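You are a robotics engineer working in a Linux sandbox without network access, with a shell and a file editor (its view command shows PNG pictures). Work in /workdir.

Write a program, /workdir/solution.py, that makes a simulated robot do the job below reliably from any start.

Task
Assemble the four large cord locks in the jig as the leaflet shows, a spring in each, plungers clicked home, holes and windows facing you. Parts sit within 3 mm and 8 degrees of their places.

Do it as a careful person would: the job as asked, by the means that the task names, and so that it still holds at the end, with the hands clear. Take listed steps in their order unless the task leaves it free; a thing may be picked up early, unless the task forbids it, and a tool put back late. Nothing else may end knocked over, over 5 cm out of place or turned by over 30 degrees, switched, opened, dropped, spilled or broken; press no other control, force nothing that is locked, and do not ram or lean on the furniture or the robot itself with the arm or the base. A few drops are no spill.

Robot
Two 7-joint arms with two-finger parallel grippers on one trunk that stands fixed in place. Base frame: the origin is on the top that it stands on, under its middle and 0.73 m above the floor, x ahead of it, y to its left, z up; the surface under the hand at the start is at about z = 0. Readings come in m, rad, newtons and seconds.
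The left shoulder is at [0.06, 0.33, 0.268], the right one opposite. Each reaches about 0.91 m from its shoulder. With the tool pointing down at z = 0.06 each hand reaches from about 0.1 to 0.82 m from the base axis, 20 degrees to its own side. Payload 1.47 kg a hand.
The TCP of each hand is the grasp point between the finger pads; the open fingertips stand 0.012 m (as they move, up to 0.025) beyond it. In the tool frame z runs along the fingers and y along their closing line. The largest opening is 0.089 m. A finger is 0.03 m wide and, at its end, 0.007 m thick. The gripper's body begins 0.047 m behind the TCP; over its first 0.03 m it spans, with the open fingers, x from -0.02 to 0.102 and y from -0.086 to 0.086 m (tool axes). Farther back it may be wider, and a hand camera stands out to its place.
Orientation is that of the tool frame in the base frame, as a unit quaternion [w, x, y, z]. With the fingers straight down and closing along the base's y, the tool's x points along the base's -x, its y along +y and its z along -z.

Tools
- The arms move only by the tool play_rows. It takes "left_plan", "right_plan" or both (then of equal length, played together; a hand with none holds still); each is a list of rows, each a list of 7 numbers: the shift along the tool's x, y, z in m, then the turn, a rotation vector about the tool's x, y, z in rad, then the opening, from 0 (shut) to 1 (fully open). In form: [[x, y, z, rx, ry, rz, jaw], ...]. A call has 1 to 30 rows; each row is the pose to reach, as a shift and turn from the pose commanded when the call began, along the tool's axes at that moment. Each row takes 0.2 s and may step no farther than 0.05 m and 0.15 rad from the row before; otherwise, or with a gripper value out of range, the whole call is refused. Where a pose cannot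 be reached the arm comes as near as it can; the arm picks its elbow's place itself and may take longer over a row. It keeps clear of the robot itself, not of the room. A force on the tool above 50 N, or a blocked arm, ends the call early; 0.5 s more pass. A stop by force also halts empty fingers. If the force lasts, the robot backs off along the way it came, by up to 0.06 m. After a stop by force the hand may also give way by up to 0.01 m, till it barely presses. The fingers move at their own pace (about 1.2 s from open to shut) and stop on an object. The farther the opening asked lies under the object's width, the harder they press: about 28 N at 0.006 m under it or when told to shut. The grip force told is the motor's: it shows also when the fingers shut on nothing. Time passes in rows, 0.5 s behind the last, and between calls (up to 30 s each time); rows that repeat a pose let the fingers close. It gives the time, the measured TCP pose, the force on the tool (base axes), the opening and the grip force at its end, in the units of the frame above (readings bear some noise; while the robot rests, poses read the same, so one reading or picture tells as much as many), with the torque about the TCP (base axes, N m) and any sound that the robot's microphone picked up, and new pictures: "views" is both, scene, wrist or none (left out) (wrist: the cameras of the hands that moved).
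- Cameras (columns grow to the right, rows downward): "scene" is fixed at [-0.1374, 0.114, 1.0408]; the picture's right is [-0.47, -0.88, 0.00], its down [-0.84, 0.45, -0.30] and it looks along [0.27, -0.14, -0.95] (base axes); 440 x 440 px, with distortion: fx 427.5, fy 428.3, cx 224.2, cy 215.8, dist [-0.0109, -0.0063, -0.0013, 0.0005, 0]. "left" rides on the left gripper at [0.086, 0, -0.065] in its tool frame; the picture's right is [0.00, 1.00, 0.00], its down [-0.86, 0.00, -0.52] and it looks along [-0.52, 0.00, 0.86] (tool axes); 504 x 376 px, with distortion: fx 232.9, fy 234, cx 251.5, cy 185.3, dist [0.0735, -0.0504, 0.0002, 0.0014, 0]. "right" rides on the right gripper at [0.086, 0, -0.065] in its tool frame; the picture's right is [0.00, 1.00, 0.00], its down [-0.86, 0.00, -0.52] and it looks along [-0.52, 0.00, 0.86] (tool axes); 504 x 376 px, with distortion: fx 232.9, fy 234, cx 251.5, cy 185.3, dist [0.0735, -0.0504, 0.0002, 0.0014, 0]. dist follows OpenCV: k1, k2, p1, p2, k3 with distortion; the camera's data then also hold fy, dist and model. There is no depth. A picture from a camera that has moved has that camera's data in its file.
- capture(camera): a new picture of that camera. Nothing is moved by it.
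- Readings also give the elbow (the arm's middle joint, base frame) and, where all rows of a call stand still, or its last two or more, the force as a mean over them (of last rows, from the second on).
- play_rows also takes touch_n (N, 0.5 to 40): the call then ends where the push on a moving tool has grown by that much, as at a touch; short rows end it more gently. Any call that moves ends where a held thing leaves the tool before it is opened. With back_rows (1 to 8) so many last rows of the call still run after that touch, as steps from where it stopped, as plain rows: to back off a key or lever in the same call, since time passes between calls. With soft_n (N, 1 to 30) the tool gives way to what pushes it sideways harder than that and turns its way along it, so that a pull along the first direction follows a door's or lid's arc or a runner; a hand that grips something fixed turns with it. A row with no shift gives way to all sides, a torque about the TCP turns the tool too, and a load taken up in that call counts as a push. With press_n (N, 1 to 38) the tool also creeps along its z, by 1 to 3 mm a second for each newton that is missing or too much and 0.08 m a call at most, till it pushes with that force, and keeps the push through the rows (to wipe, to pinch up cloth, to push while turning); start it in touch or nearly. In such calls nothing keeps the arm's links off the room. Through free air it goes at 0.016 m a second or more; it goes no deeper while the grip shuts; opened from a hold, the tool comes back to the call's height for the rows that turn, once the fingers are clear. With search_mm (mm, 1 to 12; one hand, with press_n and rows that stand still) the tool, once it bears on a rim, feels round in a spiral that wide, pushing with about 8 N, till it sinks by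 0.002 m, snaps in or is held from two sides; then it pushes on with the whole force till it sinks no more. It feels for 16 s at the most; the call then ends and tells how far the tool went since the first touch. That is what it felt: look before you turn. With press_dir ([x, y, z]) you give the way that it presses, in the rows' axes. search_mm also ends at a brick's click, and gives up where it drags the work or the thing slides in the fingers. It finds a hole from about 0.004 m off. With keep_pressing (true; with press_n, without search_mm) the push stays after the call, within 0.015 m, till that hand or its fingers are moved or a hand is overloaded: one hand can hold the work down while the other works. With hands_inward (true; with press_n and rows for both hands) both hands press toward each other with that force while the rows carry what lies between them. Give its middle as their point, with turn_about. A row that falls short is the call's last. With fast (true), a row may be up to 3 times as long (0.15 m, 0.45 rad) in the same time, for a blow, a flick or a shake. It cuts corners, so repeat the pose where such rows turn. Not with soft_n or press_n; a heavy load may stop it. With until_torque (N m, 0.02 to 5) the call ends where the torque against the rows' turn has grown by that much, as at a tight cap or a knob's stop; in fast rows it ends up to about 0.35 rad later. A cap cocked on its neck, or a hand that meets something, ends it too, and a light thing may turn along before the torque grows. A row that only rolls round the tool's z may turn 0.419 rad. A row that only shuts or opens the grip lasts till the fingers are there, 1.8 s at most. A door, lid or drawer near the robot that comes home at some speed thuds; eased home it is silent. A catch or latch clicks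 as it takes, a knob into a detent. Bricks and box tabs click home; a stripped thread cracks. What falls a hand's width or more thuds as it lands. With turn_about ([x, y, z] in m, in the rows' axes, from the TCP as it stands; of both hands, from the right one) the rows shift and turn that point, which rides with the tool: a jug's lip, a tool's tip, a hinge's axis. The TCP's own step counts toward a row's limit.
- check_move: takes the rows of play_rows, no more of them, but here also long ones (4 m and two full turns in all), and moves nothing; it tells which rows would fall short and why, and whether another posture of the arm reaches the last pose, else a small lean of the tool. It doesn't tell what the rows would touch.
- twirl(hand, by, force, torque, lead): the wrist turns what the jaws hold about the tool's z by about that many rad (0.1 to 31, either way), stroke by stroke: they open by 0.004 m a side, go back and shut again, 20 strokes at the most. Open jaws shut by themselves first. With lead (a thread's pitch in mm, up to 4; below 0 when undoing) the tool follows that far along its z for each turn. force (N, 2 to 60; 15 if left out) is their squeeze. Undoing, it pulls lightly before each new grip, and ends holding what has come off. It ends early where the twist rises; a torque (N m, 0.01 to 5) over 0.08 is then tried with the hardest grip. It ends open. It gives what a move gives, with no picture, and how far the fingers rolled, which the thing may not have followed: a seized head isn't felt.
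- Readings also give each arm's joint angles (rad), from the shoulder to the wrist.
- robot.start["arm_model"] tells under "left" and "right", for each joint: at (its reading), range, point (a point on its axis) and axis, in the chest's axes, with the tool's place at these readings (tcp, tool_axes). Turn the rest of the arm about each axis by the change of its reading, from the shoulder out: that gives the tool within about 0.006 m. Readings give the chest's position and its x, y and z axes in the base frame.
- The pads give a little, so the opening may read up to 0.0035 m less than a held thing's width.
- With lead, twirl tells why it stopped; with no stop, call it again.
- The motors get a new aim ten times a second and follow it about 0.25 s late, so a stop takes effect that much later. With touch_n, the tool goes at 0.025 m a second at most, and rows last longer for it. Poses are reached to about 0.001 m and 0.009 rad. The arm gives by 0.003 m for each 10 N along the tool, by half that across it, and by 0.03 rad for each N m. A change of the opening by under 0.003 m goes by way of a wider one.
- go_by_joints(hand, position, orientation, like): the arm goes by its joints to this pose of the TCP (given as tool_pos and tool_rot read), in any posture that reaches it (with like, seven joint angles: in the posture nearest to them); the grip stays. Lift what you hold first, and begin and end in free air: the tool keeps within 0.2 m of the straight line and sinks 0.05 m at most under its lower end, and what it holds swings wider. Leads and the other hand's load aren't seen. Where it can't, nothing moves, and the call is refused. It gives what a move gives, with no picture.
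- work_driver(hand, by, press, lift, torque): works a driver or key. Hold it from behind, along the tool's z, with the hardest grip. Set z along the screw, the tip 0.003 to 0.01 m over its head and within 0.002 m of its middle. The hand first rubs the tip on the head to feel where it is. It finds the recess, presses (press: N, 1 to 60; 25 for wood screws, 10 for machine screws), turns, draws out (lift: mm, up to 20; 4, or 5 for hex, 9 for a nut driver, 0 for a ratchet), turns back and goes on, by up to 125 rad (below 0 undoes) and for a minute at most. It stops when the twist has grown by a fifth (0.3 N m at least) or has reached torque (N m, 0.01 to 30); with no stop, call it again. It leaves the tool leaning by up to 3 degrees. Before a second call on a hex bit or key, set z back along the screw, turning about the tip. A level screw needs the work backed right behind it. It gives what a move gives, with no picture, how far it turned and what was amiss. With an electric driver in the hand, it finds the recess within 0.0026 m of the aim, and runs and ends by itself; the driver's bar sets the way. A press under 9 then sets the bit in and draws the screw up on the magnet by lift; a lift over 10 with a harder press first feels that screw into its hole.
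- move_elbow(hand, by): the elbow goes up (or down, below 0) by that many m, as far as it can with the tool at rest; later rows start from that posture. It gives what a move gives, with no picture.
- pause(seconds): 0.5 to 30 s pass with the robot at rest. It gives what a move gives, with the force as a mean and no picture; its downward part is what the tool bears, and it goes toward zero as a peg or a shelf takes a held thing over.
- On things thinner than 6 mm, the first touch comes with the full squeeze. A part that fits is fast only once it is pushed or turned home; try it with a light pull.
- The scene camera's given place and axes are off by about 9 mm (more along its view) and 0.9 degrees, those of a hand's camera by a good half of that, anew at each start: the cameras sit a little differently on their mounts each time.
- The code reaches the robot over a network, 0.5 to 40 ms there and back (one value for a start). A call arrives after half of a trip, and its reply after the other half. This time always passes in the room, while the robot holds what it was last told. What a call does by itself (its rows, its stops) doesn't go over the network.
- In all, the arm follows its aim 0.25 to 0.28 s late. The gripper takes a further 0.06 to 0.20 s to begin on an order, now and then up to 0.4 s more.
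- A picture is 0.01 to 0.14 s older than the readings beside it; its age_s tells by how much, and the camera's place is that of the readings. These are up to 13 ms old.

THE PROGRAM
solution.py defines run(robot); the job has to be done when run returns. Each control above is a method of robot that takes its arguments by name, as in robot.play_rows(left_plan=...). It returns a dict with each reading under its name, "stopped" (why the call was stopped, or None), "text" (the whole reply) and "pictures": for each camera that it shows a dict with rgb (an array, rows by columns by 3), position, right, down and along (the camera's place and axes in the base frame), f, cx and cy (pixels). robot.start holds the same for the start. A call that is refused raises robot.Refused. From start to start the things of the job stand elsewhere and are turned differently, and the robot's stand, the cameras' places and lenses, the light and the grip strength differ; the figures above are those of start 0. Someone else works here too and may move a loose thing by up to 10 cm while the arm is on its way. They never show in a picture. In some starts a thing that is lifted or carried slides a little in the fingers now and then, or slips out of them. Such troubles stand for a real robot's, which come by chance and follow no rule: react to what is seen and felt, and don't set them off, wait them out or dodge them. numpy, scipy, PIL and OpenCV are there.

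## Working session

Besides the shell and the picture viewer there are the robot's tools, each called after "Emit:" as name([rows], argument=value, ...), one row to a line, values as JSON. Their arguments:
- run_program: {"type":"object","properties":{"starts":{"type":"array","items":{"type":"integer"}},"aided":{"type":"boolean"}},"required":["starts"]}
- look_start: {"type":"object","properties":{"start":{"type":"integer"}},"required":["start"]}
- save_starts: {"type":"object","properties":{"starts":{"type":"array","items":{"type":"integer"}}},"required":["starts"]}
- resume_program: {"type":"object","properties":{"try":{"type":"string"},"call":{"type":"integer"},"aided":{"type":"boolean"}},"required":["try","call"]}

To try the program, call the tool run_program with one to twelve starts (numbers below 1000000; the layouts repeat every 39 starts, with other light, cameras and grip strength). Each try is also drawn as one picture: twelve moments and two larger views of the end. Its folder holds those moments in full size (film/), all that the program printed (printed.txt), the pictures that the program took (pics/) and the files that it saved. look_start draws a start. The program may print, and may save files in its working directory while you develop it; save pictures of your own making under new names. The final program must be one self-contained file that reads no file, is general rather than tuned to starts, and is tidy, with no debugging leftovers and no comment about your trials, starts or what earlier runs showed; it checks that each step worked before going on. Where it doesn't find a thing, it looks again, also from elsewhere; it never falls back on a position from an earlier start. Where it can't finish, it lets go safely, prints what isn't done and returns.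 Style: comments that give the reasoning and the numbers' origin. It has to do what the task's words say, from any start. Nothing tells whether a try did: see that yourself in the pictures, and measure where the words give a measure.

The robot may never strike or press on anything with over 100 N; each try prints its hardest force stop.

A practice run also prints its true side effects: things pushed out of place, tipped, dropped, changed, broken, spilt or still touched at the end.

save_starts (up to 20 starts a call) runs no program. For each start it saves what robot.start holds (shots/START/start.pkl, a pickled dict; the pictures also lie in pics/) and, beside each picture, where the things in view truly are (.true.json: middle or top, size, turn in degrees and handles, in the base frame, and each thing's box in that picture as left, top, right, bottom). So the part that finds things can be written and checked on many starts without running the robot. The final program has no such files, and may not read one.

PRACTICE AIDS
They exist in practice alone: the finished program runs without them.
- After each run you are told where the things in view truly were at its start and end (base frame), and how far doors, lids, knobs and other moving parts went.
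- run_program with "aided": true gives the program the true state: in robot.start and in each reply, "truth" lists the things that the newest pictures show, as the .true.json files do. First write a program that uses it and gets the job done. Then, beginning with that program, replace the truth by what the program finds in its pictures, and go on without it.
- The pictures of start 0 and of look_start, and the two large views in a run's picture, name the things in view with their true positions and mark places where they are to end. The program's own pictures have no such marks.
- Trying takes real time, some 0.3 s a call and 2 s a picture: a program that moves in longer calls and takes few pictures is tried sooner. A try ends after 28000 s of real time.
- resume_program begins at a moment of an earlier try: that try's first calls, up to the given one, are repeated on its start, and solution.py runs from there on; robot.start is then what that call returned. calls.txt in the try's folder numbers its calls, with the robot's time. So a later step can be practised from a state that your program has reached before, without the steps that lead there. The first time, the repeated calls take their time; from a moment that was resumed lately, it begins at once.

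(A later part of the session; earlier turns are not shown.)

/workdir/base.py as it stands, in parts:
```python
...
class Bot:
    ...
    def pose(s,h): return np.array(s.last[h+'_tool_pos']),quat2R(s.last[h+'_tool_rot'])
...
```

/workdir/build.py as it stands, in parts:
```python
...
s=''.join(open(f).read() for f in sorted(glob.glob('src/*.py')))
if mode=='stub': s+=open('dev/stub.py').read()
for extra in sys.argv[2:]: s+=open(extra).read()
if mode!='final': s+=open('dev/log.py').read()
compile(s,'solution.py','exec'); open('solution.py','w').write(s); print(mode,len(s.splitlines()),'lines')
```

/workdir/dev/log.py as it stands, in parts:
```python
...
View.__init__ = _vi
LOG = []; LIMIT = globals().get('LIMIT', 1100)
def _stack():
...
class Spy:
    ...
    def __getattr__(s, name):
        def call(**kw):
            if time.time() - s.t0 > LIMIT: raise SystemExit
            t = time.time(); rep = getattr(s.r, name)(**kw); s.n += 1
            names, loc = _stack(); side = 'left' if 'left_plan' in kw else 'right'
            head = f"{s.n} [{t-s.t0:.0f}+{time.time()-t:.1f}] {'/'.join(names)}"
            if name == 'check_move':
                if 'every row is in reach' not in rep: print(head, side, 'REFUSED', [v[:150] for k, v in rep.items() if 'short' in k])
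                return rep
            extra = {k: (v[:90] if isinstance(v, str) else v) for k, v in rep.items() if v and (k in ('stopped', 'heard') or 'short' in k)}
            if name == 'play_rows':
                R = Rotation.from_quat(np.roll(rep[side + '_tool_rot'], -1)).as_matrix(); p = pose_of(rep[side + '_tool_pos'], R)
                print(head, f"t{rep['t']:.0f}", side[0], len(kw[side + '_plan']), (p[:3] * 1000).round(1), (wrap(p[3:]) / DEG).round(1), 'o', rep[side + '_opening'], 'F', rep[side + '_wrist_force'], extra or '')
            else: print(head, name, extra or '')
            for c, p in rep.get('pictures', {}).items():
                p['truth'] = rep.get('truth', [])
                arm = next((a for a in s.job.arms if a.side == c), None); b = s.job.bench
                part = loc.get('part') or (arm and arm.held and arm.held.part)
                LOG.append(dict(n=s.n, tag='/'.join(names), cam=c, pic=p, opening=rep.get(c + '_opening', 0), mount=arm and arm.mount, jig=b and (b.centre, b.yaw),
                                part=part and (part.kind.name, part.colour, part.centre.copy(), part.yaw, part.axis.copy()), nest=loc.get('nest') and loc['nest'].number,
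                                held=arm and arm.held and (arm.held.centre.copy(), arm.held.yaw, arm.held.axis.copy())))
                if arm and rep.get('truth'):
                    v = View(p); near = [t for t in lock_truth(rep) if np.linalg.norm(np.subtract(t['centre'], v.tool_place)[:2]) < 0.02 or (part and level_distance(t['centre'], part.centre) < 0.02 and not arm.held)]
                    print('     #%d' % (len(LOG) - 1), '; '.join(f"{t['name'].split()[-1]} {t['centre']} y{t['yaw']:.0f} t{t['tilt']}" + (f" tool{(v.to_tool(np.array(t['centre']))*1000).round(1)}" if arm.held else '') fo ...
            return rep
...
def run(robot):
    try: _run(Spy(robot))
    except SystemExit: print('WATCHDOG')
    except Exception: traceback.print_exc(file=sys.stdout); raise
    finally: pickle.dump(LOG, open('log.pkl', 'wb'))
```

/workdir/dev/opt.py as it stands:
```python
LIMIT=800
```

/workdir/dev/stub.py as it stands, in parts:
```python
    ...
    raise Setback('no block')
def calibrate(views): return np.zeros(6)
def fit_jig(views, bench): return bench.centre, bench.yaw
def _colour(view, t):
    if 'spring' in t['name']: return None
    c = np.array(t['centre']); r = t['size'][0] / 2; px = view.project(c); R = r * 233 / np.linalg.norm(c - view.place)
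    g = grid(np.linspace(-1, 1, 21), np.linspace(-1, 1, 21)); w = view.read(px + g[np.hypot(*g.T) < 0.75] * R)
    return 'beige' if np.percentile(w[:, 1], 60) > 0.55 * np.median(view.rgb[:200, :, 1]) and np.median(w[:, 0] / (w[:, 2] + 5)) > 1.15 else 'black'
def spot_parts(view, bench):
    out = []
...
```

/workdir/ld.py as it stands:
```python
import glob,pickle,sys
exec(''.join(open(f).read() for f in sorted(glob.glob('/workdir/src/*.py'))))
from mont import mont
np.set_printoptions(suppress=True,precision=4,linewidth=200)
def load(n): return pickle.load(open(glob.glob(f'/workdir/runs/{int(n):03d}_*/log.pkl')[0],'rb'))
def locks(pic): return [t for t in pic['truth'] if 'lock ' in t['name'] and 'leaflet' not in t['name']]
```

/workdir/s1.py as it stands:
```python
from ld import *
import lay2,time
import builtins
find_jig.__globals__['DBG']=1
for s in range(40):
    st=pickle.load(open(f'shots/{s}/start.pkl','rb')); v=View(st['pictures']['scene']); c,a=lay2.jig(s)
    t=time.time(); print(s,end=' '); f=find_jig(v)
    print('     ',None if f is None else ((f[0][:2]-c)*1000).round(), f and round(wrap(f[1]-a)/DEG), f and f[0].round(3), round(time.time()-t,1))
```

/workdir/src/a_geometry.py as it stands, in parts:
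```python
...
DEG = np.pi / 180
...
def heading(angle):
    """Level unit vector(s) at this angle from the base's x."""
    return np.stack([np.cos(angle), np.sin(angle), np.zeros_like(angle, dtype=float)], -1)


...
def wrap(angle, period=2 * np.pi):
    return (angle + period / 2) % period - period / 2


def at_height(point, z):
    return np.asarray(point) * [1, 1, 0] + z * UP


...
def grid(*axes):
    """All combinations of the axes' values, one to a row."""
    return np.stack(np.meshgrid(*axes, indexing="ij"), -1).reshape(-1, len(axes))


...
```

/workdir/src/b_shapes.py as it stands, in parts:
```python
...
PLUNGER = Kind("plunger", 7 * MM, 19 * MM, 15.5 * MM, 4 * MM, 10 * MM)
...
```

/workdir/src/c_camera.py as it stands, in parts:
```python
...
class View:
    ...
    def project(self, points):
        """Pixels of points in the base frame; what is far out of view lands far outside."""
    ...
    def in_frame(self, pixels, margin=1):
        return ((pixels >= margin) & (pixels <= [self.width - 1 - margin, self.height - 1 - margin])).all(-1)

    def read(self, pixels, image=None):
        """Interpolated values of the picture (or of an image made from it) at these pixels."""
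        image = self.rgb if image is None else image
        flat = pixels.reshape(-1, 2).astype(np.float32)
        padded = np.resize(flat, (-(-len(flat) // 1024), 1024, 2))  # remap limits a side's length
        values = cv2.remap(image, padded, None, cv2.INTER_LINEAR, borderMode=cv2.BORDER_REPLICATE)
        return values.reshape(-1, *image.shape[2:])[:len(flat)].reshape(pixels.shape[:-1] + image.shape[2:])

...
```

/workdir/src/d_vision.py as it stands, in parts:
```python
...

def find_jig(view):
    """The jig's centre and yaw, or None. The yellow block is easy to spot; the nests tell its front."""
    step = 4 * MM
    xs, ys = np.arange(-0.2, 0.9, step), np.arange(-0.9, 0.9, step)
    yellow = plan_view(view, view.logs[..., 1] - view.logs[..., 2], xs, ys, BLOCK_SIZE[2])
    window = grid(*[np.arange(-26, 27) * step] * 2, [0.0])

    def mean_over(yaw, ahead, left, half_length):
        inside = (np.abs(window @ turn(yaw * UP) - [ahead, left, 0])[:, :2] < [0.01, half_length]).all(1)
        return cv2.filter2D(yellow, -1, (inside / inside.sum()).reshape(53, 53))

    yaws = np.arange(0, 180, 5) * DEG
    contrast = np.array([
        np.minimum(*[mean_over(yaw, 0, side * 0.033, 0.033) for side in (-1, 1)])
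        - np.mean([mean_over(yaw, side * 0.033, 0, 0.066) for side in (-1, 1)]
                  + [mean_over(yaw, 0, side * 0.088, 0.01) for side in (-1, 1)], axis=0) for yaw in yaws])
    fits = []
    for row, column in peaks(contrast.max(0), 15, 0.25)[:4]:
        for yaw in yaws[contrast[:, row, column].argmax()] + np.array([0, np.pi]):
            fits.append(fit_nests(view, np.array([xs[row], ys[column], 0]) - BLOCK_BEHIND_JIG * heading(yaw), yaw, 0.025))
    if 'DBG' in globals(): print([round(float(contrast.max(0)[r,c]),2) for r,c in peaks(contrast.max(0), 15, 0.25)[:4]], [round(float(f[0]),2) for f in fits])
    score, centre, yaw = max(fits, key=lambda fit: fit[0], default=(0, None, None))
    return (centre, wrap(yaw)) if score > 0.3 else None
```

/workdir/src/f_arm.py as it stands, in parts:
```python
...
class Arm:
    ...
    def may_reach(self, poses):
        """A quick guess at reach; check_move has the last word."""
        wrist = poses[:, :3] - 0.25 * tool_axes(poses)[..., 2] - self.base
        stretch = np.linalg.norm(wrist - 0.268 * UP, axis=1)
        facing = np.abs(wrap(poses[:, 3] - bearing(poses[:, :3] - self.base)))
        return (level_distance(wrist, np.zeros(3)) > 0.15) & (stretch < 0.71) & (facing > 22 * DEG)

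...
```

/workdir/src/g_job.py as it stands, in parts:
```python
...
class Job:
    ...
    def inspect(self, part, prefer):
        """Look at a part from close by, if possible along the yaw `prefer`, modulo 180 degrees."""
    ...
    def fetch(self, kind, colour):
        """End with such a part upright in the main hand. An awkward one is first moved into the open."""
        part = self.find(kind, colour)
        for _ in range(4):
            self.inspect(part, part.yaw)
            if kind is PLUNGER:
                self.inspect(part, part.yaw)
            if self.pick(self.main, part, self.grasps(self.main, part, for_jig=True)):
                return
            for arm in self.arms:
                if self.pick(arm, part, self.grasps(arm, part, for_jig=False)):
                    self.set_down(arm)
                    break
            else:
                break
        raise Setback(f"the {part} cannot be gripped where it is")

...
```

```bash
cd /workdir && python - <<'E'
s=open('/workdir/src/d_vision.py').read()
s=s.replace("""        - np.mean([mean_over(yaw, side * 0.033, 0, 0.066) for side in (-1, 1)]
                  + [mean_over(yaw, 0, side * 0.088, 0.01) for side in (-1, 1)], axis=0) for yaw in yaws])""",
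"""        - np.max([mean_over(yaw, side * 0.033, 0, 0.066) for side in (-1, 1)]
                 + [mean_over(yaw, 0, side * 0.092, 0.008) for side in (-1, 1)], axis=0) for yaw in yaws])""").replace("15, 0.25)[:4]","15, 0.1)[:6]")
open('/workdir/src/d_vision.py','w').write(s)
E
python s1.py | paste - - | cut -c1-200
```

```text
0 [0.8, 0.37, 0.36, 0.35, 0.35, 0.35] [0.69, 0.12, 0.12, 0.17, 0.14, 0.08, 0.1, 0.09, 0.1, 0.13, 0.03, 0.08]	      [-20.  12.] 0 [0.245 0.082 0.   ] 2.5
1 [0.75, 0.54, 0.51, 0.43, 0.39, 0.26] [0.7, 0.15, 0.07, 0.11, 0.07, 0.12, 0.05, 0.07, 0.09, 0.11, 0.05, 0.06]	      [15.  6.] 0 [0.33  0.126 0.   ] 2.3
2 [0.66, 0.48, 0.47, 0.47, 0.46, 0.42] [0.58, 0.13, 0.07, 0.12, 0.08, 0.06, 0.07, 0.12, 0.07, 0.06, 0.08, 0.02]	      [4. 2.] 1 [0.319 0.122 0.   ] 2.4
3 [0.83, 0.48, 0.45, 0.45, 0.44, 0.44] [0.77, 0.13, 0.05, 0.04, 0.05, 0.08, 0.07, 0.06, 0.12, 0.05, 0.1, 0.04]	      [-1. -3.] 0 [0.314 0.417 0.   ] 2.7
4 [0.79, 0.73, 0.7, 0.7, 0.7, 0.7] [0.05, 0.02, 0.46, 0.14, 0.05, 0.02, 0.05, 0.02, 0.05, 0.02, 0.05, 0.02]	      [-4. -7.] 0 [0.311 0.413 0.   ] 2.5
5 [0.82, 0.49, 0.48, 0.3, 0.3, 0.29] [0.8, 0.1, 0.07, 0.1, 0.05, 0.03, 0.18, 0.11, 0.2, 0.12, 0.19, 0.19]	      [19. -3.] 0 [0.284 0.067 0.   ] 2.5
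6 [0.84, 0.61, 0.48, 0.36, 0.29, 0.2] [0.73, 0.12, 0.1, 0.09, 0.07, 0.04, 0.14, 0.08, 0.14, 0.08, 0.1, 0.03]	      [ 3. -3.] -1 [0.318 0.117 0.   ] 2.6
7 [0.83, 0.49, 0.45, 0.42, 0.36, 0.36] [0.75, 0.14, 0.11, 0.15, 0.13, 0.11, 0.07, 0.13, 0.02, 0.02, 0.06, 0.04]	      [  1. -19.] 1 [0.316 0.351 0.   ] 2.4
8 [0.8, 0.51, 0.47, 0.44, 0.43, 0.43] [0.72, 0.1, 0.04, 0.07, 0.04, 0.02, 0.02, 0.05, 0.02, 0.03, 0.02, 0.02]	      [-1. -5.] 0 [0.264 0.065 0.   ] 2.4
9 [0.84, 0.5, 0.48, 0.46, 0.4, 0.37] [0.66, 0.13, 0.06, 0.07, 0.03, 0.08, 0.1, 0.14, 0.07, 0.1, 0.08, 0.11]	      [-8.  3.] -1 [0.307 0.223 0.   ] 2.6
10 [0.86, 0.51, 0.48, 0.42, 0.33, 0.29] [0.79, 0.14, 0.05, 0.1, 0.12, 0.11, 0.09, 0.15, 0.09, 0.07, 0.06, 0.11]	      [10. 24.] 0 [0.275 0.094 0.   ] 2.7
11 [0.8, 0.49, 0.48, 0.46, 0.45, 0.44] [0.7, 0.11, 0.07, 0.08, 0.06, 0.03, 0.05, 0.04, 0.03, 0.02, 0.03, 0.02]	      [ 9. 23.] 1 [0.274 0.093 0.   ] 2.5
12 [0.85, 0.51, 0.5, 0.46, 0.45, 0.45] [0.76, 0.09, 0.08, 0.06, 0.1, 0.11, 0.05, 0.03, 0.05, 0.02, 0.06, 0.1]	      [3. 4.] 1 [0.268 0.074 0.   ] 2.5
13 [0.79, 0.63, 0.52, 0.46, 0.31, 0.31] [0.44, 0.1, 0.13, 0.13, 0.07, 0.14, 0.03, 0.09, 0.13, 0.04, 0.06, 0.21]	      [ -1. -22.] 1 [0.214 0.448 0.   ] 2.5
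14 [0.6, 0.57, 0.44, 0.44, 0.44, 0.4] [0.74, 0.1, 0.07, 0.05, 0.04, 0.11, 0.04, 0.06, 0.04, 0.06, 0.04, 0.06]	      [ 4. -9.] 0 [0.319 0.411 0.   ] 2.4
15 [0.83, 0.41, 0.39, 0.36, 0.35, 0.34] [0.66, 0.12, 0.04, 0.07, 0.09, 0.05, 0.08, 0.09, 0.03, 0.06, 0.11, 0.11]	      [-4. 14.] 0 [0.261 0.384 0.   ] 2.4
16 [0.75, 0.47, 0.41, 0.37, 0.33, 0.29] [0.76, 0.14, 0.09, 0.09, 0.04, 0.15, 0.07, 0.1, 0.13, 0.06, 0.11, 0.08]	      [11. -4.] 0 [0.276 0.066 0.   ] 2.4
17 [0.82, 0.48, 0.47, 0.47, 0.47, 0.47] [0.78, 0.16, 0.07, 0.1, 0.07, 0.1, 0.03, 0.02, 0.03, 0.02, 0.03, 0.01]	      [3. 3.] -1 [0.268 0.073 0.   ] 2.5
18 [0.84, 0.51, 0.36, 0.34, 0.32, 0.29] [0.75, 0.09, 0.07, 0.13, 0.07, 0.08, 0.05, 0.05, 0.04, 0.03, 0.1, 0.06]	      [ 6. -0.] 0 [0.271 0.07  0.   ] 2.3
19 [0.82, 0.5, 0.48, 0.47, 0.46, 0.45] [0.68, 0.09, 0.09, 0.06, 0.01, 0.04, 0.01, 0.04, 0.02, 0.06, 0.12, 0.09]	      [-11.  15.] 0 [0.254 0.085 0.   ] 2.3
20 [0.76, 0.58, 0.5, 0.49, 0.43, 0.39] [0.76, 0.09, 0.08, 0.06, 0.03, 0.05, 0.03, 0.04, 0.1, 0.08, 0.07, 0.08]	      [16.  9.] -1 [0.331 0.129 0.   ] 2.5
21 [0.67, 0.55, 0.41, 0.36, 0.34, 0.32] [0.78, 0.14, 0.08, 0.07, 0.05, 0.11, 0.05, 0.07, 0.05, 0.05, 0.04, 0.1]	      [ 1. 13.] 0 [0.266 0.333 0.   ] 2.4
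22 [0.82, 0.53, 0.52, 0.46, 0.45, 0.36] [0.08, 0.77, 0.02, 0.06, 0.12, 0.07, 0.03, 0.07, 0.02, 0.07, 0.08, 0.07]	      [13. -2.] 1 [ 0.441 -0.451  0.   ] 2.4
23 [0.52, 0.48, 0.45, 0.4, 0.39, 0.39] [0.5, 0.12, 0.1, 0.07, 0.08, 0.07, 0.03, 0.06, 0.03, 0.08, 0.03, 0.06]	      [-5. -1.] 1 [0.31  0.369 0.   ] 2.6
24 [0.79, 0.39, 0.38, 0.37, 0.36, 0.35] [0.73, 0.12, 0.04, 0.04, 0.02, 0.06, 0.0, 0.1, 0.06, 0.08, 0.1, 0.18]	      [ -7. -15.] 1 [0.308 0.355 0.   ] 2.5
25 [0.63, 0.45, 0.4, 0.38, 0.36, 0.32] [0.56, 0.09, 0.07, 0.1, 0.05, 0.06, 0.08, 0.05, 0.07, 0.08, 0.08, 0.04]	      [28. -8.] 2 [0.293 0.412 0.   ] 2.5
26 [0.84, 0.48, 0.48, 0.37, 0.37, 0.37] [0.71, 0.13, 0.06, 0.13, 0.07, 0.13, 0.05, 0.08, 0.05, 0.07, 0.04, 0.06]	      [ -8. -15.] 0 [0.307 0.455 0.   ] 2.5
27 [0.85, 0.67, 0.45, 0.34, 0.28, 0.27] [0.73, 0.1, 0.08, 0.06, 0.08, 0.03, 0.12, 0.11, 0.11, 0.11, 0.13, 0.15]	      [12.  1.] 0 [0.327 0.121 0.   ] 2.4
28 [0.81, 0.46, 0.35, 0.34, 0.34, 0.3] [0.73, 0.13, 0.04, 0.04, 0.04, 0.03, 0.07, 0.06, 0.08, 0.08, 0.08, 0.06]	      [-11. -14.] 1 [0.304 0.106 0.   ] 2.7
29 [0.82, 0.48, 0.42, 0.4, 0.39, 0.38] [0.77, 0.1, 0.05, 0.07, 0.09, 0.06, 0.04, 0.07, 0.05, 0.03, 0.1, 0.07]	      [3. 8.] 1 [0.318 0.128 0.   ] 2.5
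30 [0.83, 0.48, 0.41, 0.41, 0.41, 0.4] [0.74, 0.14, 0.11, 0.05, 0.02, 0.01, 0.12, 0.14, 0.05, 0.02, 0.01, 0.02]	      [ -5. -17.] -1 [0.31  0.203 0.   ] 2.4
31 [0.81, 0.45, 0.44, 0.43, 0.42, 0.41] [0.76, 0.12, 0.01, 0.05, 0.03, 0.08, 0.01, 0.08, 0.1, 0.04, 0.06, 0.03]	      [ 2. -7.] -1 [0.267 0.063 0.   ] 2.7
32 [0.6, 0.43, 0.42, 0.39, 0.35, 0.35] [0.11, 0.59, 0.09, 0.06, 0.09, 0.04, 0.13, 0.07, 0.09, 0.05, 0.05, 0.11]	      [  6. 266.] 0 [0.321 0.386 0.   ] 2.7
33 [0.87, 0.8, 0.68, 0.67, 0.66, 0.66] [0.73, 0.12, 0.02, 0.05, 0.0, 0.03, 0.0, 0.03, 0.0, 0.03, 0.0, 0.03]	      [ 24. 253.] -1 [0.339 0.373 0.   ] 2.6
34 [0.87, 0.46, 0.44, 0.39, 0.39, 0.39] [0.7, 0.13, 0.07, 0.13, 0.06, 0.08, 0.15, 0.13, 0.21, 0.18, 0.13, 0.15]	      [-13.   7.] 0 [0.252 0.077 0.   ] 2.6
35 [0.81, 0.57, 0.48, 0.46, 0.45, 0.45] [0.69, 0.13, 0.08, 0.11, 0.05, 0.14, 0.02, 0.04, 0.06, 0.15, 0.08, 0.1]	      [ 2. -6.] 0 [0.267 0.414 0.   ] 2.5
36 [0.83, 0.49, 0.44, 0.36, 0.22, 0.22] [0.74, 0.15, 0.06, 0.15, 0.09, 0.13, 0.11, 0.07, 0.05, 0.03, 0.04, 0.02]	      [-11.   1.] -1 [0.304 0.121 0.   ] 2.5
37 [0.74, 0.45, 0.45, 0.44, 0.37, 0.36] [0.61, 0.1, 0.07, 0.1, 0.1, 0.04, 0.07, 0.1, 0.08, 0.05, 0.08, 0.06]	      [-3.  3.] 0 [0.262 0.073 0.   ] 2.5
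38 [0.79, 0.51, 0.51, 0.46, 0.45, 0.44] [0.78, 0.19, 0.04, 0.12, 0.11, 0.12, 0.08, 0.15, 0.02, 0.06, 0.02, 0.06]	      [12. -0.] -1 [0.327 0.12  0.   ] 2.3
39 [0.87, 0.52, 0.49, 0.38, 0.37, 0.35] [0.73, 0.16, 0.05, 0.11, 0.04, 0.18, 0.08, 0.11, 0.12, 0.06, 0.07, 0.08]	      [-17.   4.] 1 [0.248 0.074 0.   ] 2.3
```

```bash
cd /workdir && python - <<'E'
s=open('src/d_vision.py').read()
s=s.replace("    fits = []\n","    contrast *= view.in_frame(view.project(grid(xs, ys, [0.0]))).reshape(yellow.shape)\n    fits = []\n")
s=''.join(l for l in s.splitlines(True) if 'DBG' not in l)
open('src/d_vision.py','w').write(s)
s=open('dev/stub.py').read()
a=s.index('def find_jig'); b=s.index('def calibrate')
s=s[:a]+s[b:]
s=s.replace("def fit_jig(views, bench): return bench.centre, bench.yaw","""def fit_jig(views, bench):
    for view in views:
        for t in view.picture['truth']:
            if t['name'] == 'spring block':
                yaw = bench.yaw + wrap((t['yaw'] + 90) * DEG - bench.yaw, np.pi)
                return at_height(t['centre'], 0) - 0.095 * heading(yaw), yaw
    return bench.centre, bench.yaw""")
open('dev/stub.py','w').write(s)
s=open('dev/log.py').read()
s=s.replace("LOG = [];","LOG = []; POSES = [];")
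s=s.replace("                print(head, f\"t{rep['t']:.0f}\"","                POSES.append((side, p, rep[side + '_joint angles'], rep[side + '_elbow']))\n                print(head, f\"t{rep['t']:.0f}\"")
s=s.replace("    finally: pickle.dump(LOG, open('log.pkl', 'wb'))","    finally: pickle.dump(LOG, open('log.pkl', 'wb')); pickle.dump(POSES, open('poses.pkl', 'wb'))")
open('dev/log.py','w').write(s)
s=open('src/f_arm.py').read()
s=s.replace("np.zeros(3)) > 0.15) &","np.zeros(3)) > 0.165) &")
open('src/f_arm.py','w').write(s)
s=open('src/g_job.py').read()
s=s.replace("            if kind is PLUNGER:\n                self.inspect(part, part.yaw)\n","            if kind is PLUNGER and abs(wrap(self.main.pose[3] - part.yaw, np.pi)) > 25 * DEG:\n                self.inspect(part, part.yaw)\n")
open('src/g_job.py','w').write(s)
E
echo "LIMIT=1300" > dev/opt.py; python build.py stub dev/opt.py
```

```text
stub 1086 lines
```

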